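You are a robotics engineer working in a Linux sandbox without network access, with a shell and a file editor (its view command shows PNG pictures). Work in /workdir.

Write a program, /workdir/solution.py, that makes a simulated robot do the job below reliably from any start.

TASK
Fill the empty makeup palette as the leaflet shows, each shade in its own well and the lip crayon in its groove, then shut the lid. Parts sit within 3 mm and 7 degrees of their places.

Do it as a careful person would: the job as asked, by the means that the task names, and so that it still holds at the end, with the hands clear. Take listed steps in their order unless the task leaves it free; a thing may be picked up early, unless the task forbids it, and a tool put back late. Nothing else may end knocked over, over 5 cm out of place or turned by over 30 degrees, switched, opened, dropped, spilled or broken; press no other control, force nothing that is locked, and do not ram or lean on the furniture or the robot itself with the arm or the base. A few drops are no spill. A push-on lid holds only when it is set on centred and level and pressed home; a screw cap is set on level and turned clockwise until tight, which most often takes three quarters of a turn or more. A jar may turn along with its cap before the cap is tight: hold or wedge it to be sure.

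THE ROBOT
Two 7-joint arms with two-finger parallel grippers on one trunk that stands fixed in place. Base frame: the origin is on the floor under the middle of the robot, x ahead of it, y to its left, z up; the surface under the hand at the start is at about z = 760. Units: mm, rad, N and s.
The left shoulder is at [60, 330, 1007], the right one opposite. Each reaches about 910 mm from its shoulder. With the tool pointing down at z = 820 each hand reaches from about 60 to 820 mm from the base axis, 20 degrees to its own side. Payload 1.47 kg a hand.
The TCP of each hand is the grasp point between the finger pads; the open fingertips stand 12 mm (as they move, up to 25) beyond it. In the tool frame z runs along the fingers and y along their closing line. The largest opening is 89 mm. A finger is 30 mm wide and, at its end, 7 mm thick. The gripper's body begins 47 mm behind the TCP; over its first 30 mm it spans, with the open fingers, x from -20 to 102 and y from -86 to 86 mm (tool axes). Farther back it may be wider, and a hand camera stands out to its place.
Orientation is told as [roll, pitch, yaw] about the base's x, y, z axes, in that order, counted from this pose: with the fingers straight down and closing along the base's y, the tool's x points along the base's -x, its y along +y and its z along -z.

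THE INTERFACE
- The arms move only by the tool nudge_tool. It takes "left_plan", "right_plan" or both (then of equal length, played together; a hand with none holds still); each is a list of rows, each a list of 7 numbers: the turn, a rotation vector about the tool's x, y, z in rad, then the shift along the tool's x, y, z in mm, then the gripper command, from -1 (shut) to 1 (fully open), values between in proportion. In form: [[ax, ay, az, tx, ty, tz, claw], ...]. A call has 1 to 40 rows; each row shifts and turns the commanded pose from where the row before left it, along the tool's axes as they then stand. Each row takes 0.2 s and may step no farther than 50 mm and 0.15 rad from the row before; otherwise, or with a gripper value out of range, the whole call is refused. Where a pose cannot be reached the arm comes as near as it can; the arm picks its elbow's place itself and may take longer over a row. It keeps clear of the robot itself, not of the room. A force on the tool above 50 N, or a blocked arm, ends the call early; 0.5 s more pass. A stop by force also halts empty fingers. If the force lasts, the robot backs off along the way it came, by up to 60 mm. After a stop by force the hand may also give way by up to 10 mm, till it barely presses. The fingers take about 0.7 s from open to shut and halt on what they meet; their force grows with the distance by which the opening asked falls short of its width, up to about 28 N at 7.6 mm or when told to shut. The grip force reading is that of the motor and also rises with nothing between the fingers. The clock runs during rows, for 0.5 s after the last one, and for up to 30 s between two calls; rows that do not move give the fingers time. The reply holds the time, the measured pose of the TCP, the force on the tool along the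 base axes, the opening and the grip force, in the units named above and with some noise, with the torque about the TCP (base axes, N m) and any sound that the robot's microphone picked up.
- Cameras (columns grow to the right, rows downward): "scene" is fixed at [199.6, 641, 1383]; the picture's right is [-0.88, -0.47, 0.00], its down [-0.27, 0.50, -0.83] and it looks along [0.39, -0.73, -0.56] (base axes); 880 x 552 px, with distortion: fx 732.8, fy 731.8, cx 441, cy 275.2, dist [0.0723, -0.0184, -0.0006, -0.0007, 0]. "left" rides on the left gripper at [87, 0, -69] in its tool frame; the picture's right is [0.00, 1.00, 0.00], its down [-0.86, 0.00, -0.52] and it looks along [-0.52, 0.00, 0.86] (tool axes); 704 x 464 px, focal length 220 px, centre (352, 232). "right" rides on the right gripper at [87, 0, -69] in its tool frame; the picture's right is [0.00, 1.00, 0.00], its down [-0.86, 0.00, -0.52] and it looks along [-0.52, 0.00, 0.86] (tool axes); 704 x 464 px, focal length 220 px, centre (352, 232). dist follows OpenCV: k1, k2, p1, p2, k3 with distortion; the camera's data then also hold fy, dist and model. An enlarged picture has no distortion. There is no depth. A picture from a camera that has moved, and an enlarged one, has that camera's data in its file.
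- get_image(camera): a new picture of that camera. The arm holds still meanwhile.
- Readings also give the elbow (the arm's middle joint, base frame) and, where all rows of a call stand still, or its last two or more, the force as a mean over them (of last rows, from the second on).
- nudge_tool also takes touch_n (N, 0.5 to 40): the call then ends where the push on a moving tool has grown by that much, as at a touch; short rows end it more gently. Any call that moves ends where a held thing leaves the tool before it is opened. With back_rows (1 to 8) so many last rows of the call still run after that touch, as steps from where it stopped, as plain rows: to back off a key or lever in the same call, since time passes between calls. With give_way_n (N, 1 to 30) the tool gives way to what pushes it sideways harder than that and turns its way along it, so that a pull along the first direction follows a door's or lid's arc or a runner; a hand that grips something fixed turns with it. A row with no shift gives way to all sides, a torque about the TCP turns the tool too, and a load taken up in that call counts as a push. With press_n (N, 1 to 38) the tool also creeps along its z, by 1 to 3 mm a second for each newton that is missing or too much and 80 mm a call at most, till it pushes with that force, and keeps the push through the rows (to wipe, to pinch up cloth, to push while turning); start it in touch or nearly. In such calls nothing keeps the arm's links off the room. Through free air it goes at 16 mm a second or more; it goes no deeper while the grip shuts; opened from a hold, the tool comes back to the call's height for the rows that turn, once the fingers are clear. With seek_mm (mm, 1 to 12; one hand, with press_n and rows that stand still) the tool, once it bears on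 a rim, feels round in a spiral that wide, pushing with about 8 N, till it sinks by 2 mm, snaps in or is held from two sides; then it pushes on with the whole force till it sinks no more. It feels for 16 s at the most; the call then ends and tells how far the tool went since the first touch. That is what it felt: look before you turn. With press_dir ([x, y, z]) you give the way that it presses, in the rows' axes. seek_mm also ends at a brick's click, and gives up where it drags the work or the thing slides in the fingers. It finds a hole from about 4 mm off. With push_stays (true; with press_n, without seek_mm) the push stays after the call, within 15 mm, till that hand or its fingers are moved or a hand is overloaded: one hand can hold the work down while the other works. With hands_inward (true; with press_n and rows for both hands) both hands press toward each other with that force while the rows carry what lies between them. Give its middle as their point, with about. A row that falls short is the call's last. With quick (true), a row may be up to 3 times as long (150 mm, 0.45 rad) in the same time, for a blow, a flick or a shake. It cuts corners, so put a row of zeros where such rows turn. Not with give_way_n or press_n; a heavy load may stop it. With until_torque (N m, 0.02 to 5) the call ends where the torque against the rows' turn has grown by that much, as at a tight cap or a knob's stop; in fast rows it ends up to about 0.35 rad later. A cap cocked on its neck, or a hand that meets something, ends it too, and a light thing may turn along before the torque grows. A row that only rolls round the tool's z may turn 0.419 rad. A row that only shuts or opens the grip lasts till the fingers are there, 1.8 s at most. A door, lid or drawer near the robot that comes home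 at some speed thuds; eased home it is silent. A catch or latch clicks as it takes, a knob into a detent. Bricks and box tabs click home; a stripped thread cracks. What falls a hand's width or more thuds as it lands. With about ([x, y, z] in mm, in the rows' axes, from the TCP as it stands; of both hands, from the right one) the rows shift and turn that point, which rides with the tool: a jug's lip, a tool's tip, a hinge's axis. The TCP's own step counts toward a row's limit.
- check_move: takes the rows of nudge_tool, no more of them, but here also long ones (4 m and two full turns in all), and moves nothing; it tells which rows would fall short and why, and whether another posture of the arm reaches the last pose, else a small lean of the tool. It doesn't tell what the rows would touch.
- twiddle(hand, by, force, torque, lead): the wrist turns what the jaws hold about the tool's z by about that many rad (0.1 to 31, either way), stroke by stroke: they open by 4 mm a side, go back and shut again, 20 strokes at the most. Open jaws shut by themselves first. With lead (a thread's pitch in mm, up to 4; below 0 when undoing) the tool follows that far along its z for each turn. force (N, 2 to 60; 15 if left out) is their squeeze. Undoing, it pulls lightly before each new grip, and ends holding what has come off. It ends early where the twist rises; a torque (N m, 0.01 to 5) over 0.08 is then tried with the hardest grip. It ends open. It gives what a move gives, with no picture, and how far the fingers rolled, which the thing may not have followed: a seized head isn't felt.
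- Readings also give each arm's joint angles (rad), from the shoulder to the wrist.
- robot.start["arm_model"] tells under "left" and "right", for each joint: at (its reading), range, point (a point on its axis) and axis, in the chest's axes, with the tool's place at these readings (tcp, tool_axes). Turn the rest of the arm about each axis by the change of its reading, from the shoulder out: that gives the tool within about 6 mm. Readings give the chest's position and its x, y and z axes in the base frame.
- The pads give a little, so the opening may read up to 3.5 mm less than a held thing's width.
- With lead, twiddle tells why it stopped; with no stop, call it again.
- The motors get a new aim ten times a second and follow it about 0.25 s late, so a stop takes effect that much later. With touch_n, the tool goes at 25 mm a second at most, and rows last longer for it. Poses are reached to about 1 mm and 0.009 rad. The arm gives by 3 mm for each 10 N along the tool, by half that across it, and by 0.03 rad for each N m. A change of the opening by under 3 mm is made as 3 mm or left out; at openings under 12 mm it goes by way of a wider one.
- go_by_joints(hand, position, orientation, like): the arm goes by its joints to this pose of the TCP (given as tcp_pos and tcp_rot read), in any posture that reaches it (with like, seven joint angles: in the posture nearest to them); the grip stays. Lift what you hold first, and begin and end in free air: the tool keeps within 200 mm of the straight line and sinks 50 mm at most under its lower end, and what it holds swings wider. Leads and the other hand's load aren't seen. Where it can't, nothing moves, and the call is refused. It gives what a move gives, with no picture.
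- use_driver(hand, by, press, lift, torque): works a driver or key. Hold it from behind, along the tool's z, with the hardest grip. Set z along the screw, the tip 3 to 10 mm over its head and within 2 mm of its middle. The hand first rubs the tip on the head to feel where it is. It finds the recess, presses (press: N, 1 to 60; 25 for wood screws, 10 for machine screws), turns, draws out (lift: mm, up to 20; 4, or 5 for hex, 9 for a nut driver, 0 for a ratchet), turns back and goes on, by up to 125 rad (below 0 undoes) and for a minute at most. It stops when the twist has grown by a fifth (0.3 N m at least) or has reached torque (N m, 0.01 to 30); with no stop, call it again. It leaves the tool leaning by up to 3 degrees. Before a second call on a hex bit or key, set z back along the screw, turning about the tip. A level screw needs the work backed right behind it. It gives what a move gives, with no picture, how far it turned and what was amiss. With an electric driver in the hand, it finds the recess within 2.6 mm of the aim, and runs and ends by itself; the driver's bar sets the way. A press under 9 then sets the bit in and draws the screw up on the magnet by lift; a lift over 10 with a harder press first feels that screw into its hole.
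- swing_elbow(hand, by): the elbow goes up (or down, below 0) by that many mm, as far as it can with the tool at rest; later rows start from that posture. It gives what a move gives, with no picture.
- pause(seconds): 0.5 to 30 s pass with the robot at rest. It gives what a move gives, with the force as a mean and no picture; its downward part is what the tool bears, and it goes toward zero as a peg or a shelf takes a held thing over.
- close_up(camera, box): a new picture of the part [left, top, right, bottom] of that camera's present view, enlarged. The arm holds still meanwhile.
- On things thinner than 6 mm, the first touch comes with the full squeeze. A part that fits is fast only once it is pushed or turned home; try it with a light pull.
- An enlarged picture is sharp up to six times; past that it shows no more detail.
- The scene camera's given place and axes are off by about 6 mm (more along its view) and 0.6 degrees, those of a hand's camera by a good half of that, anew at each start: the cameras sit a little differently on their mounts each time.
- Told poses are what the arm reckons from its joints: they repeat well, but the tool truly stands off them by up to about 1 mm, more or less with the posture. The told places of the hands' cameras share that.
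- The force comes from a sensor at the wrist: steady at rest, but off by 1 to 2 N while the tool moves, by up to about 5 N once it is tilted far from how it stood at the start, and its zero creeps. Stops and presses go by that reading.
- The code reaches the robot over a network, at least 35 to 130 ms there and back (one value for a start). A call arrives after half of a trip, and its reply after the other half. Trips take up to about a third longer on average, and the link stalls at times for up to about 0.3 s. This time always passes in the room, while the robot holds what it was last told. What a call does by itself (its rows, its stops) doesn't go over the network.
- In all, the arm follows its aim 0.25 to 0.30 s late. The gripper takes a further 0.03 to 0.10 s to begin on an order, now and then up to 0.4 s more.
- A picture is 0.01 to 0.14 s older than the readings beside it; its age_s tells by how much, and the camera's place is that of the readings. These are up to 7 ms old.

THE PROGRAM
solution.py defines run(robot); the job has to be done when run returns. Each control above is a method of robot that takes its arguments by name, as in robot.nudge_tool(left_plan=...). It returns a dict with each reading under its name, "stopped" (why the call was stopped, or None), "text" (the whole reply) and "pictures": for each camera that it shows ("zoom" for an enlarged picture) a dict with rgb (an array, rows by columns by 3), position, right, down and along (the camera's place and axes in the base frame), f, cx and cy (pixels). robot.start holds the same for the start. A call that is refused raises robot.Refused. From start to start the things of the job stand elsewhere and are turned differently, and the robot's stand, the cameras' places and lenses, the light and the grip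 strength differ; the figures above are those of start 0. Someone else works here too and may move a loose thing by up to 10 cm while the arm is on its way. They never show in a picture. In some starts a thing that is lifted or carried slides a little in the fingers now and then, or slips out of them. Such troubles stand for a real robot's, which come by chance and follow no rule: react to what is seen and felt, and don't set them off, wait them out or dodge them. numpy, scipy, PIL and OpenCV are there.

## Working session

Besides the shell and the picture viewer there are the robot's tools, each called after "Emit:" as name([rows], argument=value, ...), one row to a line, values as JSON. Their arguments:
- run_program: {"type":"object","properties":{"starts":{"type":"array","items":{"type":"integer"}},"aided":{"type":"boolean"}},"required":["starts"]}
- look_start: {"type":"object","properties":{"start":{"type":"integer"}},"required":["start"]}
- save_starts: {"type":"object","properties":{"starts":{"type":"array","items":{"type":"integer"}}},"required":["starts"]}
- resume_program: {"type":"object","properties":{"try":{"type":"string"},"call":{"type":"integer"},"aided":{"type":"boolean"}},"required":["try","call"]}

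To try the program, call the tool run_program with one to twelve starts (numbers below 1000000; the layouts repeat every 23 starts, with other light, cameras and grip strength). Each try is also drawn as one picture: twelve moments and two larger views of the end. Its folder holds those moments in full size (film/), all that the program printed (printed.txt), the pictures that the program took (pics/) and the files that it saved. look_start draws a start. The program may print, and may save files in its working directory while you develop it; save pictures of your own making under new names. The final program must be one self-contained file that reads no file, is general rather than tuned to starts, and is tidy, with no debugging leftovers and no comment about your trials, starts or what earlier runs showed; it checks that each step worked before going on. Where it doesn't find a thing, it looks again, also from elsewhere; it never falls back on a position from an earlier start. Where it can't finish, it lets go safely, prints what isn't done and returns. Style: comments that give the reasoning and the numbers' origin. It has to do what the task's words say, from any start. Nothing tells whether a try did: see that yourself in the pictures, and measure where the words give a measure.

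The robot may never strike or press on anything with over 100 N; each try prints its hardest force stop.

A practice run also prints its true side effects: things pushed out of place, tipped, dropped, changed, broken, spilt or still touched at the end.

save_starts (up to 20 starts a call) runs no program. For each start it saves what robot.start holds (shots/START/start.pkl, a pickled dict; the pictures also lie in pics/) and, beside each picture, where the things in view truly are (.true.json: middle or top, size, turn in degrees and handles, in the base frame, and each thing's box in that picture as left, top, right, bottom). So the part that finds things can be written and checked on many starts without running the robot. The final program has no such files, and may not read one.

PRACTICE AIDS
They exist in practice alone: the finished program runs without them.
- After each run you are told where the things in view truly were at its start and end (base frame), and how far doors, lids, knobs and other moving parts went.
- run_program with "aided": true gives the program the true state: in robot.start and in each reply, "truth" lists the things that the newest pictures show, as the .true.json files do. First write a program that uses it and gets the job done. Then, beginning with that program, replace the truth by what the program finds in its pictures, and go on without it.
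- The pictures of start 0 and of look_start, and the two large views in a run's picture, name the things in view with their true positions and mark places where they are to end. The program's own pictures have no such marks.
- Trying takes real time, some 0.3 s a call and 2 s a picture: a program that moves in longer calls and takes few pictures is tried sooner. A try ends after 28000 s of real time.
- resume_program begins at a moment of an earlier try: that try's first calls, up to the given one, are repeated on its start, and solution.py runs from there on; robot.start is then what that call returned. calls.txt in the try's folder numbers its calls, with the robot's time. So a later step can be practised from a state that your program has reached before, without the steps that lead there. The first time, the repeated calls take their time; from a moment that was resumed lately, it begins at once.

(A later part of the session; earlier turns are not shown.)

```bash
cd /workdir && cat src/f_arm.py src/g_scene.py
```

```text
# ---------------------------------------------------------------------------------------------
# An arm
# ---------------------------------------------------------------------------------------------

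class Trouble(Exception):
    """A step didn't work out. The job looks again and tries anew."""


class Missing(Trouble):
    """A part wasn't found in a search of the whole table, so trying again at once is of no use."""


class Arm:
    def __init__(self, robot, hand):
        self.robot, self.hand, self.reply = robot, hand, robot.start
        self.aim = self.stance      # the commanded pose, from which a call's rows go on
        self.lag = np.zeros(6)      # how far it lately stayed behind its aim, on average
        self.opening = WIDEST       # as asked
        self.clicked = False
        self.part = None            # what it holds,
        self.held = None            # that part's pose in the tool's frame,
        self.taken_at = None        # and the tool's pose as it gripped
        self.mount = np.eye(4)
        self.first_view = View(robot.start["pictures"][hand], self.mount)
        self.camera = inverse(self.pose) @ self.first_view.told

    def reading(self, name):
        return self.reply[f"{self.hand}_{name}"]

    @property
    def pose(self):
        return frame(self.reading("tcp_pos"), Rotation.from_euler("xyz", self.reading("tcp_rot")).as_matrix() @ DOWN)

    @property
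    def stance(self):
        return stance_of(self.hand, self.pose, self.reading("joint angles")[6])

    @property
    def width(self):
        return self.reading("gripper_width")

    @property
    def splay(self):
        """How far the elbow is swung aside: the third joint reads 0 with the elbow on top."""
        return abs(self.reading("joint angles")[2])

    def play(self, stances, **options):
        """Go through these stances, one a row. Gives why the robot stopped early, or None."""
        for first in range(0, len(stances), 40):
            poses = poses_of([self.aim, *stances[first:first + 40]])
            steps = [inverse(a) @ b for a, b in zip(poses, poses[1:])]
            claw = 2 * self.opening / WIDEST - 1
            rows = [np.r_[turn_vector(step[:3, :3]), step[:3, 3], claw].tolist() for step in steps]
            self.reply = self.robot.nudge_tool(**{self.hand + "_plan": rows}, **options)
            self.clicked |= any("heard" in line and "click" in line for line in self.reply["text"].splitlines())
            self.aim = np.array(stances[first:first + 40][-1])
            if self.reply["stopped"] and "touch_n" not in options:
                say("    stop:", self.reply["stopped"][:110])
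            if "heard" in self.reply["text"]:
                say("   ", [line for line in self.reply["text"].splitlines() if "heard" in line], self.reply["time"])
            if self.reply["stopped"] or "press_n" in options:
                self.aim, self.lag = self.stance, np.zeros(6)
                return self.reply["stopped"]
            self.lag = (self.lag + np.clip(self.aim - self.stance, -1.5, 1.5)) / 2
        return None

    def rest(self):
        return self.play([self.aim] * 3)

    def move(self, goal, step, rest=0, **options):
        """Go straight to a stance in rows of at most `step` mm, and stay there for `rest` rows."""
        stances = between(self.aim, goal, step, np.clip(0.004 * step, 0.02, 0.135))
        return self.play([*stances[1:], *[goal] * rest], **options)

    def creep(self, pose, step, **options):
        """A short move that allows for the half millimetre by which the arm stays behind its aim."""
        return self.move(stance_of(self.hand, pose, self.reading("joint angles")[6]) + self.lag, step, **options)

    def press(self, force, stir=0.0):
        """Push straight down; with `stir`, while going out to a circle of that radius, round it and back."""
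        radii = stir * np.r_[0, 0.5, np.ones(16), 0.5, 0, 0] if stir else np.zeros(3)
        stances = np.tile(self.aim, (len(radii), 1))
        stances[:, :2] += [r * np.array([np.cos(i * np.pi / 8), np.sin(i * np.pi / 8)]) for i, r in enumerate(radii)]
        return self.play(stances, press_n=force, press_dir=(-self.pose[2, :3]).tolist())

    def travel(self, route, step):
        """Follow a route, halting at each corner so that it isn't cut."""
        for goal in route:
            # An arm that sets out with its elbow aside winds its shoulder up against a stop.
            if self.splay > 0.45:
                self.reply = self.robot.swing_elbow(hand=self.hand, by=150)
            stopped = self.move(goal, step, rest=2)
            for _ in range(4):      # after a long move the elbow may still be settling
                if not stopped and np.linalg.norm((self.stance - goal)[:3]) > 2:
                    stopped = self.rest()
            if stopped:
                raise Trouble(f"the {self.hand} arm was {stopped}")
            off = self.stance - goal
            if np.linalg.norm(off[:3]) > (6 if goal[2] < 950 else 15) or np.linalg.norm(off[3:]) > 0.05:
                say("short", goal, off, self.reading("joint angles"))
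                self.aim = self.stance
                raise Trouble(f"the {self.hand} arm fell short")

    def open_to(self, opening):
        if opening != self.opening:
            self.opening = opening
            self.play([self.aim] * 2)

    def grips(self, kind):
        """Whether the shut fingers stand at this part's breadth. The pads give by up to 3.5 mm."""
        return self.opening == 0 and abs(self.width - breadth(kind) + 1) < 3

    def look(self, point, zoom):
        """An enlarged picture round a point."""
        size = np.array(self.first_view.rgb.shape[1::-1])
        local = apply(inverse(self.pose @ self.camera @ self.mount), point)
        middle = local[:2] / max(local[2], 1) * self.first_view.f + self.first_view.centre
        half = size / zoom / 2
        middle = np.clip(middle, half, size - half)
        box = np.r_[middle - half, middle + half].round().astype(int).tolist()
        return View(self.robot.close_up(camera=self.hand, box=box)["pictures"]["zoom"], self.mount)

    def fingers(self):
        """The fingers as solids, for what they hide."""
        inner, tip = self.width / 2, fingertip(self.width)
        return [Solid(self.pose, (-16, low, -45), (16, low + 14, tip), 1.5) for low in (inner, -inner - 14)]


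# ---------------------------------------------------------------------------------------------
# What is known of the table, and getting to know it
# ---------------------------------------------------------------------------------------------

HIGH = 965.0            # from here the fingertips pass 20 mm over the upright lid's tab
SAME_SHADE = 0.4        # a pan and its drawing differ by less
NEAR_ITS_PLACE = (8, 8, 0.7, 0.004, 0.004, 0.05)    # the palette slides easily, but stays level


class Scene:
    def __init__(self, robot):
        self.robot = robot
        self.arms = {hand: Arm(robot, hand) for hand in SIDE}
        self.case = self.leaflet = None
        self.lid = LID_OPEN
        self.shades = None      # the shade that belongs in each well
        self.loose = []         # the parts that lie about or are held
        self.seated = {}        # the part in each filled well

    def deck(self, margin=0.0):
        return Solid(self.case, (-CASE_HALF[0], -CASE_HALF[1], BOARD - DECK), (*CASE_HALF, 0), margin)

    def on_deck(self, part):
        return self.deck().distances(part.pose[None, :3, 3] - 7 * EZ)[0] < 16 and part.pose[2, 3] > DECK - 3

    def lid_solids(self, angle, margin):
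        pose = lid_pose(self.case, angle)
        return [Solid(pose, (-LID_LENGTH, -CASE_HALF[1], 0), (0, CASE_HALF[1], LID_THICKNESS), margin),
                Solid(pose, (-LID_LENGTH - TAB_LENGTH, -TAB_HALF, 0), (-LID_LENGTH, TAB_HALF, LID_THICKNESS), margin)]

    def solids(self, without=(), margin=1.0, lid=None):
        """All that is in the way. The margins cover what isn't known of each thing and of the hand."""
        solids = [Solid(np.eye(4), (0, -900, TABLE - 50), (1200, 900, TABLE))]
        if self.case is not None:
            solids.append(self.deck(margin - 1))
            if "lid" not in without:
                solids += self.lid_solids(self.lid if lid is None else lid, margin + 3)
        if self.leaflet is not None:
            solids.append(Solid(self.leaflet, *LEAFLET_BOX, margin + 3))
        solids += [Solid.of_part(WELLS[well][0], seat_of(self.case, well), margin) for well in self.seated]
        return solids + [Solid.of_part(part.kind, part.pose, margin) for part in self.loose if part not in without]

    def follow(self, arm, goal):
        """Go to a stance by a clear way."""
        points = hand_points(arm.opening)
        if arm.part is not None:
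            points = np.vstack([hand_points(breadth(arm.part.kind)), apply(arm.held, part_points(arm.part.kind))])
        route = find_route(arm.hand, arm.aim, goal, points, self.solids(without=[arm.part], margin=4))
        if route is None:
            raise Trouble(f"there is no clear way for the {arm.hand} hand")
        arm.travel(route, 45 if arm.part is None else 30)

    def park(self, arm):
        """Put a hand high and out at its own side."""
        place = np.array([400, 440 * SIDE[arm.hand], 1020.0])
        if np.linalg.norm(arm.aim[:3] - place) > 10:
            middle = middle_yaw(arm.hand, place)
            self.follow(arm, np.r_[place, middle + np.clip(arm.aim[3] - middle, -2.6, 2.6), 0, 0])

    def go(self, arm, pose):
        """Go to a pose by a clear way, with the other hand out of it."""
        for other in self.arms.values():
            # Only near its shoulder can an arm bring a wound-up elbow back on top.
            if other is not arm or (arm.splay > 1.3 and arm.part is None):
                self.park(other)
        self.follow(arm, stance_of(arm.hand, pose))

    def overlook(self, point, zoom, offset=(20, 0), z=HIGH, yaw=0.0, pitch=0.0, hands=tuple(SIDE)):
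        """A picture of a point from about `offset` beside it. The camera rides 87 mm behind the tool."""
        options = []
        for hand, back, turned, lean in itertools.product(hands, (-50, 0, 50, 100), (0, 0.3, 0.6, 0.9), (0, 0.2, 0.4)):
            place = np.array([point[0] + offset[0] - back, point[1] + offset[1], z])
            sideways = np.cross(unit((place - SHOULDER[hand]) * (1, 1, 0)), EZ)
            axes = turn(lean * sideways) @ turn((yaw + turned) * SIDE[hand] * EZ) @ turn(pitch * EY) @ DOWN
            stance = stance_of(hand, frame(place, axes))
            # The hand stays with its camera toward the robot, so that it needn't spin between pictures.
            spin = abs(stance[3] - (yaw + turned) * SIDE[hand]) > 1
            far = max(-place[1] * SIDE[hand], 0) / 100
            cost = strain(hand, stance)[0] + abs(back) / 40 + turned + 4 * lean + far + 10 * spin
            options.append((cost, hand, stance))
        for cost, hand, stance in sorted(options, key=lambda option: option[0]):
            arm = self.arms[hand]
            if np.isfinite(cost) and room_round(stance, hand_points(arm.opening), self.solids())[0] >= AMPLE:
                self.go(arm, poses_of(stance)[0])
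                return arm.look(point, zoom)
        raise Trouble("there is no place to look from")

    def find_case(self):
        """Find the palette anywhere on the table."""
        def views():
            if self.case is None:
                yield from (arm.first_view for arm in self.arms.values())
            else:
                yield self.overlook(self.case[:3, 3], 1.5, offset=(-20, 0), z=1000)
            for x, y in ((620, 0), (680, -120), (680, 120), (520, -120), (520, 120)):
                yield self.overlook((x, y, DECK), 1.3, offset=(-60, 0), z=1000)

        # A palette that is nearly full looks much the same from both sides, but it won't have turned far.
        angles = np.radians(np.arange(0, 360, 4))
        if self.seated:
            angles = yaw_of(self.case) + np.radians(np.arange(-60, 61, 4))
        for view in views():
            rough = search_case(view, self.seated, angles)
            pose = fit_case(view, rough, self.seated, (20, 20, 5, 0.01, 0.01, 0.3))
            if pose is not None:
                self.case = level(*pose[:2, 3], DECK, yaw_of(pose))
                return
        raise Trouble("the palette isn't in sight")

    def track_case(self, view, filled, hiding=()):
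        """The palette's pose as this close picture shows it, or None."""
        above = [part for part in self.loose if part.pose[2, 3] > DECK + 4]
        hiding = [*hiding, *(Solid.of_part(part.kind, part.pose, 1.0) for part in above)]
        pose = fit_case(view, self.case, filled, NEAR_ITS_PLACE, (8, 5, 3, 2, 1.2, 1.0), hiding)
        if pose is None:
            say("   no case")
            return None
        e = inverse(self.case) @ pose
        say("   case", e[:3, 3], np.degrees(turn_vector(e[:3, :3])))
        self.case = level(*pose[:2, 3], DECK, yaw_of(pose))
        return level(*pose[:3, 3], yaw_of(pose))

    def find_lid(self):
        """Measure how far the lid stands open. From a little to one side its frame isn't seen edge-on."""
        for offset in ((-20, -90), (-20, 90), (-90, -30), (50, 30)):
            angle = lid_angle(self.overlook(apply(self.case, (80, 0, 70)), 1.5, offset, z=1030), self.case)
            if angle is not None:
                self.lid = angle
                return
        raise Trouble("the lid isn't seen to stand open")

    def calibrate_cameras(self):
        """Look at the palette from three places with each hand, one of them with the hand turned."""
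        sightings = {hand: [] for hand in SIDE}
        for hand, side in SIDE.items():
            for offset, z, yaw in (((-20, 130), 1000, 0), ((-20, -30), 1000, 0), ((0, 10), HIGH, 1.5),
                                   ((-40, 60), HIGH, 0.8), ((20, 60), HIGH, 1.2)):
                if len(sightings[hand]) < 3:
                    view = self.overlook(self.case[:3, 3], 2.0, (offset[0], offset[1] * side), z, yaw, hands=[hand])
                    pose = fit_case(view, self.case, (), (20, 20, 10, 0.03, 0.03, 0.1))
                    if pose is not None:
                        sightings[hand].append((view.told, inverse(view.pose) @ pose))
            if len(sightings[hand]) < 3:
                raise Trouble("the palette isn't where it was")
        self.case, mounts = calibrate(sightings, self.case)
        for hand, mount in mounts.items():
            self.arms[hand].mount = mount

    def read_leaflet(self):
        """Read the leaflet behind the palette. From high up the lid's glass doesn't mirror the table."""
        behind = self.case[:3, 3] + (170, 0, 70)
        for hand, offset, z in (("right", (-190, -20), 1040), ("right", (-150, -70), 1060), ("left", (-190, 10), 1040),
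                                ("right", (-230, -120), 1000), ("left", (-150, 90), 1080)):
            view = self.overlook(behind, 1.8, offset, z, pitch=-0.35, hands=[hand])
            rough = search_drawing(view, self.case)
            reading = read_drawing(self.arms[hand].look(rough[:3, 3], 5), rough)
            if reading is not None:
                self.leaflet = reading[0]
                self.shades = [shade(colour) for colour in reading[1]] + [np.zeros(2)]
                return
        raise Trouble("the leaflet can't be read")

    def match(self, parts, wells):
        """Share parts out among wells, all at once. Gives {well: (part, how far off its shade is)}."""
        costs = np.array([[np.square(part.shade - self.shades[well]).sum() * (0.25 if part.burnt else 1)
                           + 100 * (part.kind != WELLS[well][0]) for well in wells] for part in parts])
        pairs = zip(*linear_sum_assignment(costs.reshape(len(parts), len(wells))))
        return {wells[j]: (parts[i], np.sqrt(costs[i, j])) for i, j in pairs if costs[i, j] < 100}

    def empty_wells(self):
        return [well for well in range(len(WELLS)) if well not in self.seated]

    def allotted(self):
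        """The loose part that belongs in each empty well."""
        return {well: part for well, (part, _) in self.match(self.loose, self.empty_wells()).items()}

    def all_found(self):
        wells = self.empty_wells()
        return sum(off < SAME_SHADE for _, off in self.match(self.loose, wells).values()) == len(wells)

    def note(self, found):
        """Add a sighting to what is known."""
        if any(np.linalg.norm(found.pose[:3, 3] - seat_of(self.case, well)[:3, 3]) < 8 for well in self.seated):
            return
        if not TABLE + 2 < found.pose[2, 3] < DECK + 30 or tilt_of(found.pose) > 0.8:
            return
        for part in self.loose:
            if part.kind == found.kind and (gap(part.pose, found.pose) < 14 or part.kind == "crayon"):
                return part.absorb(found)
        self.loose.append(found)

    def look_at(self, part):
        """Look at a part from above. Gives whether it still lies about there."""
        for offset in ((20, 0), (-30, 40), (70, -40)):
            view = self.overlook(part.pose[:3, 3], 3.3, offset)
            seen = fit_part(view, part.kind, part.pose, hiding=[self.deck()])
            if seen is not None and seen.may_be(part):
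                part.absorb(seen)
                return True
        return False

    def scan(self, near=None):
        """Look for loose parts patch by patch; with `near`, nearest first and no longer than needed.

        A pan's silver line shows from about 3 pixels a mm on, which makes a patch 110 by 170 mm.
        Each round covers more ground, from other places.
        """
        rounds = (((-168, -56, 56), (-252, -84, 84, 252), (20, 0)),
                  ((-220, -110, 0, 110), (-336, -168, 0, 168, 336), (-30, 40)),
                  ((-168, -56, 56, 168), (-420, -252, -84, 84, 252, 420), (70, -40)))
        for xs, ys, offset in rounds:
            patches = [self.case[:2, 3] + (x, y) for i, y in enumerate(ys) for x in xs[::(-1) ** i]]
            if near is not None:
                patches.sort(key=lambda patch: np.linalg.norm((patch - near[:2]) / (110, 170)))
            for patch in patches:
                view = self.overlook((*patch, BOARD + 10), 3.3, offset)
                found = search_pans(view, patch, (66, 95))
                if all(part.kind != "crayon" for part in (*self.loose, *self.seated.values())):
                    rough = rough_crayon(view, patch, (66, 95))
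                    if rough is not None:
                        found.append(best_seen([fit_crayon(self.overlook(rough[:3, 3], 3.3, offset), rough)]))
                for part in filter(None, found):
                    self.note(part)
                if near is not None and self.all_found():
                    return
            say("  round done", {w: round(float(o), 2) for w, (_, o) in sorted(self.match(self.loose, self.empty_wells()).items())}, len(self.loose))
            if self.all_found():
                return
            near = self.case[:3, 3] if near is None else near
```

```bash
cd /workdir && cat src/h_job.py src/z_dev.py
```

```text
# ---------------------------------------------------------------------------------------------
# The job
# ---------------------------------------------------------------------------------------------

IN_FINGERS = (1.0, 10, 5, 0.3, 0.02, 0.02)      # a held part can only slide and turn between the pads
IN_WELL = (3, 3, 0.5, 0.005, 0.005, 0.1)        # a seated one is level
EASY = 6.0      # a move that costs more is compared with going by way of a spot on the board


def sits(kind, seat, pose):
    """Whether both ends of a part lie where they do on its well's floor. On the rim it is 6 mm higher."""
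    ends = np.outer((-1, 1), EY) * HALF[kind][1] + LINE_Z * EZ
    return np.linalg.norm(apply(pose, ends) - apply(seat, ends), axis=1).max() < 2.4


class Job(Scene):
    def __init__(self, robot):
        super().__init__(robot)
        self.upset = False      # whether the last step went wrong
        self.handled = None     # the part that the last step was about
        self.why = None         # what last went wrong

    def miss(self, part, near):
        """Forget where a part was, and search for it."""
        self.loose.remove(part)
        self.scan(near[:3, 3])

    def take(self, part, move):
        """Pick a part up. Gives False if it lies otherwise than planned for, and must be planned for anew."""
        arm, kind = self.arms[move.hand], part.kind
        self.handled, part.pose = part, move.source
        arm.opening = move.opening
        self.go(arm, above_take(move.source @ move.grip))
        view = arm.look(part.pose[:3, 3], 1.8 if kind == "crayon" else 3.5)
        seen = fit_part(view, kind, part.pose, hiding=[self.deck(), *arm.fingers()])
        if seen is not None and seen.may_be(part):
            part.absorb(seen)
            # Depth is the least sure. What lies neither in a well nor on top of something can't be above the board.
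            sight, excess = part.pose[:3, 3] - view.eye, part.pose[2, 3] - BOARD - HALF[kind][2]
            if 0 < excess < 7 and not self.on_deck(part):
                part.pose = shifted(part.pose, -excess * sight / sight[2])
        elif self.look_at(part):    # the lid may hide it from the hand that is about to take it
            say("  hidden")
            self.go(arm, above_take(move.source @ move.grip))
        else:
            say("  not there")
            self.miss(part, part.pose)
            return False
        change = inverse(move.source) @ part.pose
        say("  take", move.hand, part.pose[:3, 3], "change", change[:3, 3], np.degrees(turn_vector(change[:3, :3])), seen and seen.quality)
        tool = part.pose @ move.grip
        hover = above_take(tool)
        if (np.linalg.norm(change[:3, 3]) > 8
                or np.isinf(approach_cost(arm.hand, tool, hover, arm.opening, self.solids(without=[part], margin=0.3)))):
            return False

        arm.creep(shifted(tool, 0.35 * (hover - tool)[:3, 3]), 10)
        arm.creep(tool, 3, touch_n=5)
        if arm.pose[2, 3] - tool[2, 3] > 3:
            raise Trouble("the fingers met something on the way down")
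        arm.open_to(0)
        if not arm.grips(kind):
            say("  width", arm.width)
            arm.open_to(move.opening)
            raise Trouble("the grip missed")
        arm.part, arm.held, arm.taken_at = part, inverse(move.grip), arm.pose
        if arm.creep(hover, 12):
            raise Trouble("the part slipped out")
        return True

    def measure_over_well(self, arm, well):
        """Measure the held part and the palette in one picture. Gives the palette's pose as the arm sees it."""
        kind, pose = arm.part.kind, arm.pose @ arm.held
        view = arm.look((pose[:3, 3] + seat_of(self.case, well)[:3, 3]) / 2, 1.9 if kind == "crayon" else 2.4)
        seen = fit_part(view, kind, pose, IN_FINGERS)
        if seen is None:
            raise Trouble("the part doesn't show in the fingers")
        d = inverse(pose) @ seen.pose
        say("  held", d[:3, 3], np.degrees(turn_vector(d[:3, :3])), seen.quality)
        arm.part.absorb(seen)
        arm.held = inverse(arm.pose) @ seen.pose
        if self.allotted().get(well) is not arm.part:
            raise Trouble("seen close up, the pan is of another shade")
        case = self.track_case(view, self.seated, arm.fingers())
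        if case is None:
            raise Trouble("the palette isn't where it was")
        return case

    @staticmethod
    def sink(arm, seated, lowest):
        """Lower the tool toward the pose at which its part is seated, as far as `lowest`. Gives whether it went in."""
        # Each halt on the way down tells more about how far the arm stays behind its aim.
        for height, step in ((10, 8), (5, 3), (1.5, 2)):
            if arm.creep(shifted(seated, (WELL_DEPTH + height) * EZ), step):
                raise Trouble("the part slipped out")
        arm.creep(lowest, 1.2, touch_n=3)
        say("   in", (arm.pose - seated)[:3, 3], "drop", (lowest - seated)[2, 3])
        # The play is hardly more than the arm's own error, so a part often lands on the rim, where the tool
        # reads 4 to 5 mm high. Stirred there, it sinks till it is on the floor or the fingertips are on the deck.
        below = seated[2, 3] + 2
        for radius in (1.2, 2.2):
            if arm.pose[2, 3] > below and arm.grips(arm.part.kind):
                arm.press(3, stir=radius)
                say("   stir", (arm.pose - seated)[:3, 3], arm.reading("force"))
                below = max(below, lowest[2, 3] + 0.3)
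        return arm.pose[2, 3] <= below or not arm.grips(arm.part.kind)

    def insert(self, arm, well, place):
        """Lower the held part into its well; `place` is its pose there in the palette's frame."""
        kind = arm.part.kind
        for _ in range(3):
            hover = above_set(self.case @ place @ inverse(arm.held))
            if kind == "crayon":    # it would hide its groove from the camera, so it waits a little beside it
                hover = min((shifted(hover, aside * self.case[:3, 0]) for aside in (-16, 16)),
                            key=lambda pose: strain(arm.hand, stance_of(arm.hand, pose))[0])
            self.go(arm, hover)
            arm.rest()
            seat = self.measure_over_well(arm, well) @ place
            tool = seat @ inverse(arm.held)
            lowest = lifted_clear(tool, kind, seat[2, 3] + WELL_DEPTH - HALF[kind][2])
            width = breadth(kind) + RELEASE_OPENING
            solids = self.solids(without=[arm.part], margin=0.3)
            if (lowest[2, 3] - tool[2, 3] > WELL_DEPTH - 0.5
                    or np.isinf(approach_cost(arm.hand, shifted(lowest, EZ), above_set(lowest), width, solids))):
                raise Trouble("the part has slid too far in the fingers")
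            if self.sink(arm, tool, lowest):
                return
            arm.creep(shifted(arm.pose, 12 * EZ), 6)
        raise Trouble("the part doesn't go into its well")

    @staticmethod
    def let_go(arm):
        part = arm.part
        part.pose = arm.pose @ arm.held
        arm.open_to(breadth(part.kind) + RELEASE_OPENING)
        arm.part = None
        arm.creep(shifted(arm.pose, SET_HOVER * EZ), 10)

    def check_seat(self, part, well):
        """Count a part as seated or as loose. Seen aslant, one that stands too high shows out of place."""
        self.handled, seen = part, None
        place = seat_of(self.case, well)[:3, 3]
        inward = 1 if place[1] < 0 else -1
        for x, y in ((-90, 0), (-70, 70)) if part.kind == "crayon" else ((20, 160), (-70, -90)):
            view = self.overlook(place, 3.6, (x, y * inward))
            case = self.track_case(view, {*self.seated, well})
            if case is None:
                continue
            seat = min(twins(part.kind, seat_of(case, well)), key=lambda twin: np.abs(twin - part.pose).sum())
            # Height and tilt are less surely seen than whether the whole outline fits at the floor's height.
            for spread, least in ((IN_WELL, 2.55), (ANYHOW, WELL_SEEN)):
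                seen = fit_part(view, part.kind, seat, spread, [self.deck()])
                off = inverse(seat) @ seen.pose if seen else None
                say("  seat", well, *((off[:3, 3], np.degrees(turn_vector(off[:3, :3])), seen.quality) if seen else ()))
                if seen is not None and seen.quality > least and sits(part.kind, seat, seen.pose):
                    part.absorb(seen)
                    if well not in self.seated:
                        self.loose.remove(part)
                        self.seated[well] = part
                    return
        if case is None:
            raise Trouble("the palette isn't where it was")
        if self.seated.pop(well, None):
            self.loose.append(part)
        if seen is None:
            raise Trouble("the part doesn't show in its well")
        part.absorb(seen)

    def set_down(self, arm, tool):
        """Lower the held part by touch, and let it go."""
        self.go(arm, above_set(tool))
        for force in (4, 7):    # the force reading may jump as the arm sets off
            if arm.grips(arm.part.kind) and arm.pose[2, 3] - tool[2, 3] > 3:
                arm.creep(shifted(tool, -EZ), 2.5, touch_n=force)
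        say("  down", (arm.pose - tool)[:3, 3], arm.reading("force"))
        self.let_go(arm)

    def by_way_of_a_spot(self, part, well):
        """(whole cost, first move) of setting a part on the board, from where a hand can bring it to its well."""
        seat = seat_of(self.case, well)
        view = self.overlook(self.case[:3, 3] - (80, 0, 14), 1.15, offset=(-20, 0), z=1000)
        points, room = bare_board(view, self.case)
        now = self.solids(without=[part])
        then = self.solids(without=[part, *filter(self.on_deck, self.loose)], lid=LID_OPEN)
        spots = []
        for row, column in np.argwhere(room[::5, ::5] > (13 if part.kind == "crayon" else 24)) * 5:
            for yaw in (0, np.pi / 4, np.pi / 2, -np.pi / 4) if part.kind == "crayon" else (0,):
                pose = level(*points[row, column, :2], BOARD + 7, yaw)
                line = apply(pose, np.outer(np.linspace(-1, 1, 7) * (HALF[part.kind][1] - HALF[part.kind][0]), EY))
                cells = np.clip(((line - points[0, 0])[:, :2] / 2).round().astype(int), 0, np.subtract(room.shape, 1))
                if room[tuple(cells.T)].min() > 13:
                    way = gap(pose, part.pose) + gap(pose, seat)
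                    spots.append((way / 100 + (pose[0, 3] - self.case[0, 3] + abs(pose[1, 3]) / 2) / 50
                                  - min(room[row, column], 35) / 5, pose))
        best, tried = (np.inf, NO_MOVE), []
        for _, pose in sorted(spots, key=lambda spot: spot[0]):
            if best[0] < 3 or len(tried) >= (10 if np.isfinite(best[0]) else 40):
                break
            if any(gap(pose, other) < 25 and abs(yaw_of(pose) - yaw_of(other)) < 0.1 for other in tried):
                continue
            tried.append(pose)
            second = best_move(part.kind, pose, seat, then)
            if second.cost < best[0]:
                first = best_move(part.kind, part.pose, pose, now)
                if first.cost + second.cost < best[0]:
                    best = (first.cost + second.cost, first)
        return best

    def set_aside(self, part, well, below=np.inf):
        """Move a part to a better spot on the board, if that can be done for less than a cost."""
        cost, move = self.by_way_of_a_spot(part, well)
        say("  by spot", cost, move.hand, None if move.target is None else move.target[:3, 3])
        if cost < below and self.take(part, move):
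            self.set_down(self.arms[move.hand], move.target @ move.grip)
            if not self.look_at(part):
                raise Trouble("the part doesn't show where it was set down")
        return cost < below

    def fill(self, well):
        """One step toward filling a well: bring its part there, or clear the way for that."""
        allotted = self.allotted()
        if well not in allotted:
            self.scan(near=self.case[:3, 3])
            if well not in self.allotted():
                raise Missing("its part isn't found")
            return
        part, seat = allotted[well], seat_of(self.case, well)
        say("well", well, part.pose[:3, 3], part.shade - self.shades[well], part.burnt, self.arms["left"].reply["time"], self.arms["right"].reply["time"])
        for w, other in allotted.items():
            if np.linalg.norm((other.pose - seat_of(self.case, w))[:3, 3]) < 4:
                self.check_seat(other, w)
                if w in self.seated:
                    return
        self.handled = part
        others = {w: other for w, other in allotted.items() if w != well}
        for w, other in others.items():
            if self.on_deck(other) and self.set_aside(other, w):
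                return
        if not can_take(part.kind, part.pose, self.solids(without=[part], lid=LID_OPEN)):
            if can_take(part.kind, part.pose, self.solids(without=[part], lid=LID_UPRIGHT)):
                self.swing_lid(LID_UPRIGHT)     # it lies under the open lid
                blocker = well
            else:
                blocker = min(others, key=lambda w: gap(others[w].pose, part.pose), default=well)
            if gap(allotted[blocker].pose, part.pose) > 90 or not self.set_aside(allotted[blocker], blocker):
                raise Trouble("its part can't be reached")
            return
        self.swing_lid(LID_OPEN)
        move = best_move(part.kind, part.pose, seat, self.solids(without=[part]))
        say("  direct", move.cost, move.hand, move.opening)
        if move.cost > EASY and self.set_aside(part, well, below=move.cost - 2):
            return
        if move is NO_MOVE:
            raise Trouble("its part can't be brought to its well")
        arm, place = self.arms[move.hand], inverse(self.case) @ move.target
        if self.take(part, move):
            self.insert(arm, well, place)
            self.let_go(arm)
            self.check_seat(part, well)

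    def inspect(self):
        """Look at every filled well once more: a later part or a slip may have upset it."""
        parts = dict(self.seated)
        for well, part in parts.items():
            self.check_seat(part, well)
        for well, (part, _) in self.match(list(parts.values()), list(parts)).items():
            if part is not parts[well] and well in self.seated:
                say("  wrong shade in", well)
                self.loose.append(self.seated.pop(well))

    def push_lid(self, to):
        """Push the lid with shut fingers along its arc."""
        _, hand, stances = lid_path(self.case, self.lid, to, self.solids(without=["lid"]))
        if hand is None:
            raise Trouble("the lid can't be reached")
        say("lid", hand, stances[0], stances[-1])
        arm = self.arms[hand]
        arm.open_to(0)
        self.go(arm, poses_of(stances[0])[0])
        stopped = arm.play(stances[1:], touch_n=6)
        say("  swung", stopped, arm.reading("force"))
        self.lid = to
        arm.move(arm.aim + np.r_[(stances[-4] - stances[-1])[:3], 0, 0, 0], 10)

    def swing_lid(self, to):
        if abs(to - self.lid) > 0.1:
            self.push_lid(to)
            self.find_lid()
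            if abs(to - self.lid) > 0.1:
                raise Trouble("the lid didn't follow the fingers")

    def shut_lid(self):
        """Ease the lid over, and press on its front edge until the catch takes."""
        if self.lid > 0.5:
            self.push_lid(0.3)
        spot = apply(self.case, (-CASE_HALF[0] + 8, 0, LID_THICKNESS))
        _, hand, stances = easiest_path(
            lambda axes: [frame(spot + z * EZ - tips_of(axes, 0.5).mean(0), axes) for z in (50, -3)],
            self.solids(without=["lid"]))
        if hand is None:
            raise Trouble("the lid can't be reached")
        arm = self.arms[hand]
        arm.open_to(0)
        self.go(arm, poses_of(stances[0])[0])

        def feel():
            """How far the lid's front stands above shut: 6 mm on the catch, and below 0 with no lid there."""
            arm.move(stances[1], 2, touch_n=2.5)
            say("  touch", arm.pose[2, 3] - stances[1][2] - 3, arm.reading("force"), arm.clicked)
            return arm.pose[2, 3] - stances[1][2] - 3

        arm.clicked = False
        if feel() < -1.5:
            self.lid = LID_OPEN
            raise Trouble("the lid hasn't come down")
        for force in (6, 12, 20, 29, 38, 38):   # a catch takes up to 35 N
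            if not arm.clicked:
                arm.press(force)
                say("  press", force, arm.pose[2, 3] - stances[1][2] - 3, arm.reading("force"), arm.clicked)
        arm.move(stances[1] + np.r_[18 * EZ, 0, 0, 0], 6)
        height = feel()
        arm.move(stances[0], 15)
        if abs(height - 1) > 2.5:
            raise Trouble("the catch hasn't taken")

    def empty_hands(self):
        """Put back what a hand still holds, and bring the hands up."""
        for arm in self.arms.values():
            if arm.part is not None and arm.grips(arm.part.kind):
                self.set_down(arm, arm.taken_at)
            elif arm.part is not None:
                arm.part.pose, arm.part = arm.pose @ arm.held, None
            if arm.pose[2, 3] < DECK + 30:
                arm.creep(shifted(arm.pose, SET_HOVER * EZ), 10)

    def recover(self):
        """After a step went wrong, look again at all that it may have changed."""
        self.empty_hands()
        if self.case is not None:
            self.find_case()
        if self.shades is not None and self.lid > 0.5:
            self.find_lid()
        part = self.handled
        if part in self.loose:
            part.pose = level(*part.pose[:2, 3], min(part.pose[2, 3], DECK + 7), yaw_of(part.pose))
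            if not self.look_at(part):
                self.miss(part, part.pose)
        self.upset = False

    def persist(self, step, done=lambda: True, tries=4):
        """Repeat a step until it is done. Gives whether it is."""
        for _ in range(tries):
            try:
                if self.upset:
                    self.recover()
                step()
                if done():
                    return True
            except (Trouble, self.robot.Refused) as trouble:
                say("TROUBLE", trouble)
                self.upset, self.why = True, trouble
                if isinstance(trouble, Missing):
                    break
        return False

    def run(self):
        """Do the job. Gives what is left undone, or None."""
        for step in (self.find_case, self.calibrate_cameras, self.read_leaflet, self.find_lid, self.scan):
            if not self.persist(step):
                return "the palette isn't filled and its lid isn't shut"
        say("case", self.case[:3, 3], np.degrees(yaw_of(self.case)), [a.mount[:3, 3] for a in self.arms.values()])
        for _ in range(2):
            for well in self.empty_wells():
                self.persist(lambda: well in self.seated or self.fill(well), lambda: well in self.seated, tries=8)
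            if self.persist(self.inspect) and not self.empty_wells():
                return None if self.persist(self.shut_lid) else "the lid isn't shut"
        return f"wells {self.empty_wells()} aren't filled, and the lid is left open"

    def withdraw(self):
        self.empty_hands()
        for arm in self.arms.values():
            self.park(arm)


def run(robot):
    job = Job(robot)
    undone = job.run()
    if undone:
        print(f"Not done: {undone} (the last trouble: {job.why}).")
    job.upset = False
    if not job.persist(job.withdraw):
        print("Not done: the hands aren't withdrawn.")


# ---- development only ----
LOG = []
_look, _fit_part, _fit_case, _search_pans, _run, _lid_angle = Arm.look, fit_part, fit_case, search_pans, run, lid_angle
_count = [0]


def say(*items):
    with open("say.txt", "a") as file:
        print(*(np.round(item, 2) if isinstance(item, (float, np.ndarray, np.floating)) else item for item in items), file=file)


def _dev_look(self, point, zoom):
    close_up, got = self.robot.close_up, {}

    class Spy:
        def close_up(_, **k):
            got.update(close_up(**k))
            return got
    robot, self.robot = self.robot, Spy()
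    try:
        view = _look(self, point, zoom)
    finally:
        self.robot = robot
    view.info = dict(index=_count[0], hand=self.hand, mount=self.mount, tcp=self.pose, width=self.width, truth=got.get("truth"), time=self.reply["time"])
    _count[0] += 1
    return view


def _plain(solids):
    return [(s.pose, s.half, s.margin, s.cylinder) for s in solids]


def _caller():
    import sys
    return sys._getframe(2).f_code.co_name + "/" + sys._getframe(3).f_code.co_name


def fit_part(view, kind, rough, spread=ANYHOW, hiding=()):
    r = _fit_part(view, kind, rough, spread, hiding)
    LOG.append(dict(what="part", by=_caller(), view=getattr(view, "info", None), kind=kind, rough=rough, spread=spread, hiding=_plain(hiding),
                    result=r and (r.pose, r.quality, r.colours[0])))
    return r


def fit_case(view, rough, filled=(), spread=LYING, reaches=(10, 7, 4, 2, 1.2, 0.8), hiding=()):
    r = _fit_case(view, rough, filled, spread, reaches, hiding)
    LOG.append(dict(what="case", by=_caller(), view=getattr(view, "info", None), rough=rough, filled=list(filled), spread=spread, reaches=reaches,
                    hiding=_plain(hiding), result=r))
    return r


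def search_pans(view, middle, half):
    r = _search_pans(view, middle, half)
    LOG.append(dict(what="search", by=_caller(), view=view.info, middle=middle, half=half, result=[(p.kind, p.pose, p.quality, p.colours[0]) for p in r]))
    return r


def lid_angle(view, case):
    r = _lid_angle(view, case)
    LOG.append(dict(what="lid", by=_caller(), view=view.info, case=case, result=r))
    return r


def run(robot):
    import pickle
    np.set_printoptions(suppress=True, precision=2, linewidth=200)
    Arm.look = _dev_look
    try:
        _run(robot)
    finally:
        pickle.dump(LOG, open("dump.pkl", "wb"))
```

```bash
cd /workdir && cat src/b_fit.py
```

```text
# ---------------------------------------------------------------------------------------------
# Pictures, and fitting outlines to them
# ---------------------------------------------------------------------------------------------

class View:
    """A hand camera's picture. `mount` is the camera's true pose in the frame of its told one."""

    def __init__(self, picture, mount):
        axes = np.column_stack([picture[name] for name in ("right", "down", "along")])
        self.told = frame(picture["position"], Rotation.from_matrix(axes).as_matrix())
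        self.pose = self.told @ mount
        self.f = picture["f"]
        self.centre = np.array([picture["cx"], picture["cy"]]) - 0.5
        self.rgb = np.asarray(picture["rgb"], np.float32)
        # In logarithms an edge is about as strong in the shade as in the sun; the 25 grey levels
        # keep the grain of dark places down.
        self.log = cv2.GaussianBlur(np.log(self.rgb + 25), (0, 0), 0.7)

    @property
    def eye(self):
        return self.pose[:3, 3]

    def project(self, points):
        local = (points - self.eye) @ self.pose[:3, :3]
        return local[..., :2] / np.maximum(local[..., 2:], 1.0) * self.f + self.centre

    def scale(self, points):
        """Pixels per mm at these points."""
        return self.f / np.maximum((points - self.eye) @ self.pose[:3, 2], 1.0)

    def on_plane(self, pixels, plane):
        """Where these pixels' rays meet the xy plane of a pose, in that pose's x and y."""
        camera = inverse(plane) @ self.pose
        rays = np.c_[(pixels - self.centre) / self.f, np.ones(len(pixels))] @ camera[:3, :3].T
        return camera[:2, 3] - rays[:, :2] * camera[2, 3] / rays[:, 2:]

    def flattened(self, plane, half, step):
        """The picture as it lies on the xy plane of a pose: rows go with x, columns with y."""
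        x, y = (np.arange(-h, h + step / 2, step) for h in half)
        points = apply(plane, np.stack([*np.meshgrid(x, y, indexing="ij"), np.zeros((len(x), len(y)))], -1))
        blur = 0.4 * step * self.scale(plane[:3, 3])
        image = cv2.GaussianBlur(self.log, (0, 0), min(blur, 4.0)) if blur > 0.7 else self.log
        return sample(image, self.project(points)), points


def sample(image, pixels):
    """The image at a 2-D array of pixel places; NaN outside it."""
    return cv2.remap(image, pixels.astype(np.float32), None, cv2.INTER_LINEAR,
                     borderMode=cv2.BORDER_CONSTANT, borderValue=(np.nan,) * 3)


# What an outline's point looks like: a step of any colour, one from dark to light, the end of something
# red, or a thin line.
LOOKS = STEP, RISE, RED_END, THIN_LINE = range(4)
FAINTEST = np.array([0.05, 0.07, 0.09, 0.035])  # of each, in log colour: about three times the grain


def redness(log):
    """High for pure reds, and about zero or less for wood, gold, orange and purple."""
    red, green, blue = np.moveaxis(log, -1, 0)
    return red - np.maximum(green, blue) - np.maximum(green - blue, 0)


def strength(look, before, at, after):
    """How much three colours in a row have this look."""
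    step = np.linalg.norm(after - before, axis=-1)
    if look == STEP:
        return step
    if look == RISE:
        return (after - before).mean(-1)
    if look == RED_END:
        return redness(before) - redness(after)
    return np.linalg.norm(at - (before + after) / 2, axis=-1) - step / 2


def ring(kind, half, count, share=0.8):
    """Points round a circle or a rectangle (sparing its corners) at z = 0, with their outward normals."""
    if kind == "round":
        angles = np.arange(count) * 2 * np.pi / count
        out = np.c_[np.cos(angles), np.sin(angles), np.zeros(count)]
        return out * half[0], out
    points, out = [], []
    for axis, side in itertools.product((0, 1), (-1, 1)):
        normal, along = np.eye(3)[axis] * side, np.eye(3)[1 - axis]
        for t in np.linspace(-share, share, max(4, round(count / 2 * half[1 - axis] / (half[0] + half[1])))):
            points.append(normal * half[axis] + along * t * half[1 - axis])
            out.append(normal)
    return np.array(points), np.array(out)


def silhouette(points, tangents, face_a, face_b, eye, look=STEP):
    """Of points on a rounded edge between two faces, those that bound the body as seen from `eye`."""
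    sight = eye - points
    across = unit(np.cross(tangents, sight))
    across *= np.sign((across * (face_a + face_b)).sum(1))[:, None]
    seen = ((sight * face_a).sum(1) > 0) != ((sight * face_b).sum(1) > 0)
    return (points + FILLET * across)[seen], tangents[seen], across[seen], look


# An outline is a function of the eye's place in the thing's frame. It gives groups of
# (points, tangents, directions across the edge, look).

def pan_outline(kind):
    half = np.array(HALF[kind]) - FILLET
    line, line_out = ring(kind, (LINE[kind],) * 2, 64, 0.85)
    rim, out = ring(kind, half, 48)
    along, up = np.cross(EZ, out), np.tile(EZ, (len(rim), 1))
    corners = np.array([(x, y, z) for x in (-1, 1) for y in (-1, 1) for z in np.linspace(-0.7, 0.7, 5)])

    def outline(eye):
        # Seen from low down, the far side of the line runs into the pan's edge.
        apart = (unit(eye - line) * line_out).sum(1) > -0.72
        groups = [(line[apart] + LINE_Z * EZ, np.cross(EZ, line_out[apart]), line_out[apart], THIN_LINE),
                  silhouette(rim + half[2] * EZ, along, out, up, eye),
                  silhouette(rim - half[2] * EZ, along, out, -up, eye)]
        if kind == "square":
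            groups.append(silhouette(corners * half, up[:len(corners)], corners * EX, corners * EY, eye))
        return groups
    return outline


def crayon_outline(eye):
    radius, half_length, _ = HALF["crayon"]
    toward = unit(eye * (1, 0, 1))
    sideways = np.cross(EY, toward)
    grazing = radius / np.linalg.norm(eye * (1, 0, 1))
    spine = np.outer(np.outer((-1, 1), np.linspace(BAND + 2, half_length - 4, 14)), EY)
    angles = np.arange(40) * np.pi / 20
    angles = angles[np.abs(np.sin(angles)) < 0.8]
    around = np.outer(np.cos(angles), toward) + np.outer(np.sin(angles), sideways)
    near = around[around @ toward > 0]
    groups = []
    for side in (-1, 1):
        # The lacquer mirrors the table where it is seen at a grazing angle: on the last 0.25 mm of
        # each flank, and on an end's face, whose far edge then is a step of any colour.
        out = np.tile(grazing * toward + side * np.sqrt(1 - grazing ** 2) * sideways, (len(spine), 1))
        groups.append((spine + (radius - 0.25) * out, np.tile(EY, (len(spine), 1)), out, RED_END))
        endways = np.tile(side * EY, (len(around), 1))
        facing = unit(eye - side * half_length * EY) @ endways[0]
        if not 0 < facing < 0.2:
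            rim = around * (radius - FILLET) + (half_length - FILLET) * endways
            groups.append(silhouette(rim, np.cross(EY, around), around, endways, eye, STEP if facing > 0 else RED_END))
        groups.append((near * radius + side * BAND * EY, np.cross(EY, near), -endways[:len(near)], RED_END))
    return groups


def case_outline(filled=()):
    """The deck's free edges, the rims of the empty wells' light floors, and the seated pans."""
    rings = [ring(kind, np.add(HALF[kind], 0 if well in filled else PLAY), 96 if kind == "crayon" else 40, 0.75)
             for well, (kind, _, _) in enumerate(WELLS)]
    points = np.vstack([rim + (x, y, 0) for (rim, _), (_, x, y) in zip(rings, WELLS)])
    inward = -np.vstack([out for _, out in rings])
    wells = np.concatenate([np.full(len(rim), well) for well, (rim, _) in enumerate(rings)])
    empty = ~np.isin(wells, list(filled))
    pan = ~empty & (wells != CRAYON_WELL) & (np.arange(len(wells)) % 2 == 0)    # they have play, so count for less
    along = np.cross(EZ, inward)
    tops = points + FILLET * inward + (2 * HALF["square"][2] - WELL_DEPTH - FILLET) * EZ
    edge, out = ring("square", np.subtract(CASE_HALF, 0.3), 120, 0.95)   # inside the thin copper shell
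    edge, out = edge[out[:, 0] < 0.5], out[out[:, 0] < 0.5]

    def outline(eye):
        # Where a well's dark wall faces the eye, the light floor begins at the wall's foot.
        # Seen at a grazing angle the wall shines, and is left out.
        facing = (unit(eye - points) * inward).sum(1)
        rim = points - np.outer(facing > 0, (WELL_DEPTH - 0.5) * EZ)
        plain = empty & ((facing < 0) | (facing > 0.2))
        foot = pan & (facing < -0.1)
        return [(edge, np.cross(EZ, out), out, RISE),
                (rim[plain], along[plain], inward[plain], RISE),
                (points[foot], along[foot], inward[foot], STEP),
                silhouette(tops[pan], along[pan], -inward[pan], np.tile(EZ, (pan.sum(), 1)), eye)]
    return outline


OUTLINES = {"square": pan_outline("square"), "round": pan_outline("round"), "crayon": crayon_outline}


class Matches:
    """Where the points of an outline show in a picture, searched up to `reach` mm across the edge."""

    def __init__(self, view, outline, pose, reach, hiding=()):
        groups = outline(apply(inverse(pose), view.eye))
        seen = in_sight(apply(pose, np.vstack([group[0] for group in groups])), view.eye, hiding)
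        self.points, self.tangents, across = (np.vstack([group[i] for group in groups])[seen] for i in range(3))
        self.look = np.concatenate([np.full(len(group[0]), group[3]) for group in groups])[seen]
        self.view = view
        world = apply(pose, self.points)
        pixels, self.scale = view.project(world), view.scale(world)
        along = unit(view.project(apply(pose, self.points + self.tangents)) - pixels)
        self.normals = along[:, ::-1] * (1, -1)
        outward = view.project(apply(pose, self.points + across)) - pixels
        self.normals *= np.where((outward * self.normals).sum(1) < 0, -1, 1)[:, None]

        shares = np.linspace(-1, 1, 41)
        offsets = np.outer(np.maximum(reach * self.scale, 2.0), shares)
        # Neighbours are compared just outside the 0.8 mm line, or across an edge's blur.
        span = np.where(self.look == THIN_LINE, np.maximum(0.8 * self.scale, 2.0), 1.3)[:, None]

        def colours(at):
            places = pixels[:, None] + at[..., None] * self.normals[:, None]
            return np.mean([sample(view.log, places + t * along[:, None]) for t in (-1.5, 0, 1.5)], axis=0)

        profile = colours(offsets - span), colours(offsets), colours(offsets + span)
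        response = np.choose(self.look[:, None], [strength(look, *profile) for look in LOOKS])
        self.in_view = ~np.isnan(response).any(1)
        response = np.nan_to_num(response)
        peak = np.zeros_like(response, bool)
        peak[:, 1:-1] = (response[:, 1:-1] >= response[:, :-2]) & (response[:, 1:-1] > response[:, 2:])
        peak &= response > FAINTEST[self.look][:, None]
        # A near peak wins over a far one unless that is much stronger.
        best = (peak * np.sqrt(np.abs(response)) * (1 - 0.5 * shares ** 2)).argmax(1)
        self.found = peak.any(1) & self.in_view
        self.pixels = pixels + offsets[np.arange(len(best)), best][:, None] * self.normals

    def errors(self, pose):
        """How far each point lies from its match, in mm."""
        off = self.view.project(apply(pose, self.points)) - self.pixels
        return (off * self.normals).sum(1) / self.scale

    def hits(self, pose, within=0.4):
        """Which points lie on their matches."""
        return self.found & (np.abs(self.errors(pose)) < np.maximum(within, 0.9 / self.scale))

    def share(self, pose, look):
        """The share of the points of this look that lie on their matches; a few hits don't count."""
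        return self.hits(pose)[self.look == look].sum() / max((self.look == look).sum(), 16)


def moved(pose, change):
    """The pose after a shift and a turn, both in its own axes."""
    return pose @ frame(change[:3], turn(change[3:]))


def solve(errors, pose, prior, spread, noise):
    """Robust Gauss-Newton on a pose. `spread` is how far each of its six numbers may be from `prior`."""
    probes = np.diag([1e-2] * 3 + [1e-4] * 3)
    for _ in range(4):
        error = errors(pose)
        slope = np.column_stack([(errors(moved(pose, probe)) - error) / probe.sum() for probe in probes])
        # Neighbouring points share their errors, so each counts as no better than 0.5 mm.
        weight = 1 / (1 + (error / noise) ** 2) / max(noise, 0.5) ** 2
        off = inverse(prior) @ pose
        off = np.r_[off[:3, 3], cv2.Rodrigues(off[:3, :3].copy())[0].ravel()]
        firmness = 1 / np.square(spread)
        pose = moved(pose, -np.linalg.solve(slope.T * weight @ slope + np.diag(firmness),
                                            slope.T @ (weight * error) + firmness * off))
    return pose


def fit(view, outline, pose, spread, reaches, prior=None, hiding=()):
    """Fit an outline to a picture with ever narrower searches. Gives the pose and the last matches."""
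    prior = pose if prior is None else prior
    for reach in reaches:
        matches = Matches(view, outline, pose, reach, hiding)
        pose = solve(lambda p: matches.errors(p)[matches.found], pose, prior, spread, reach / 4)
    return pose, matches
```

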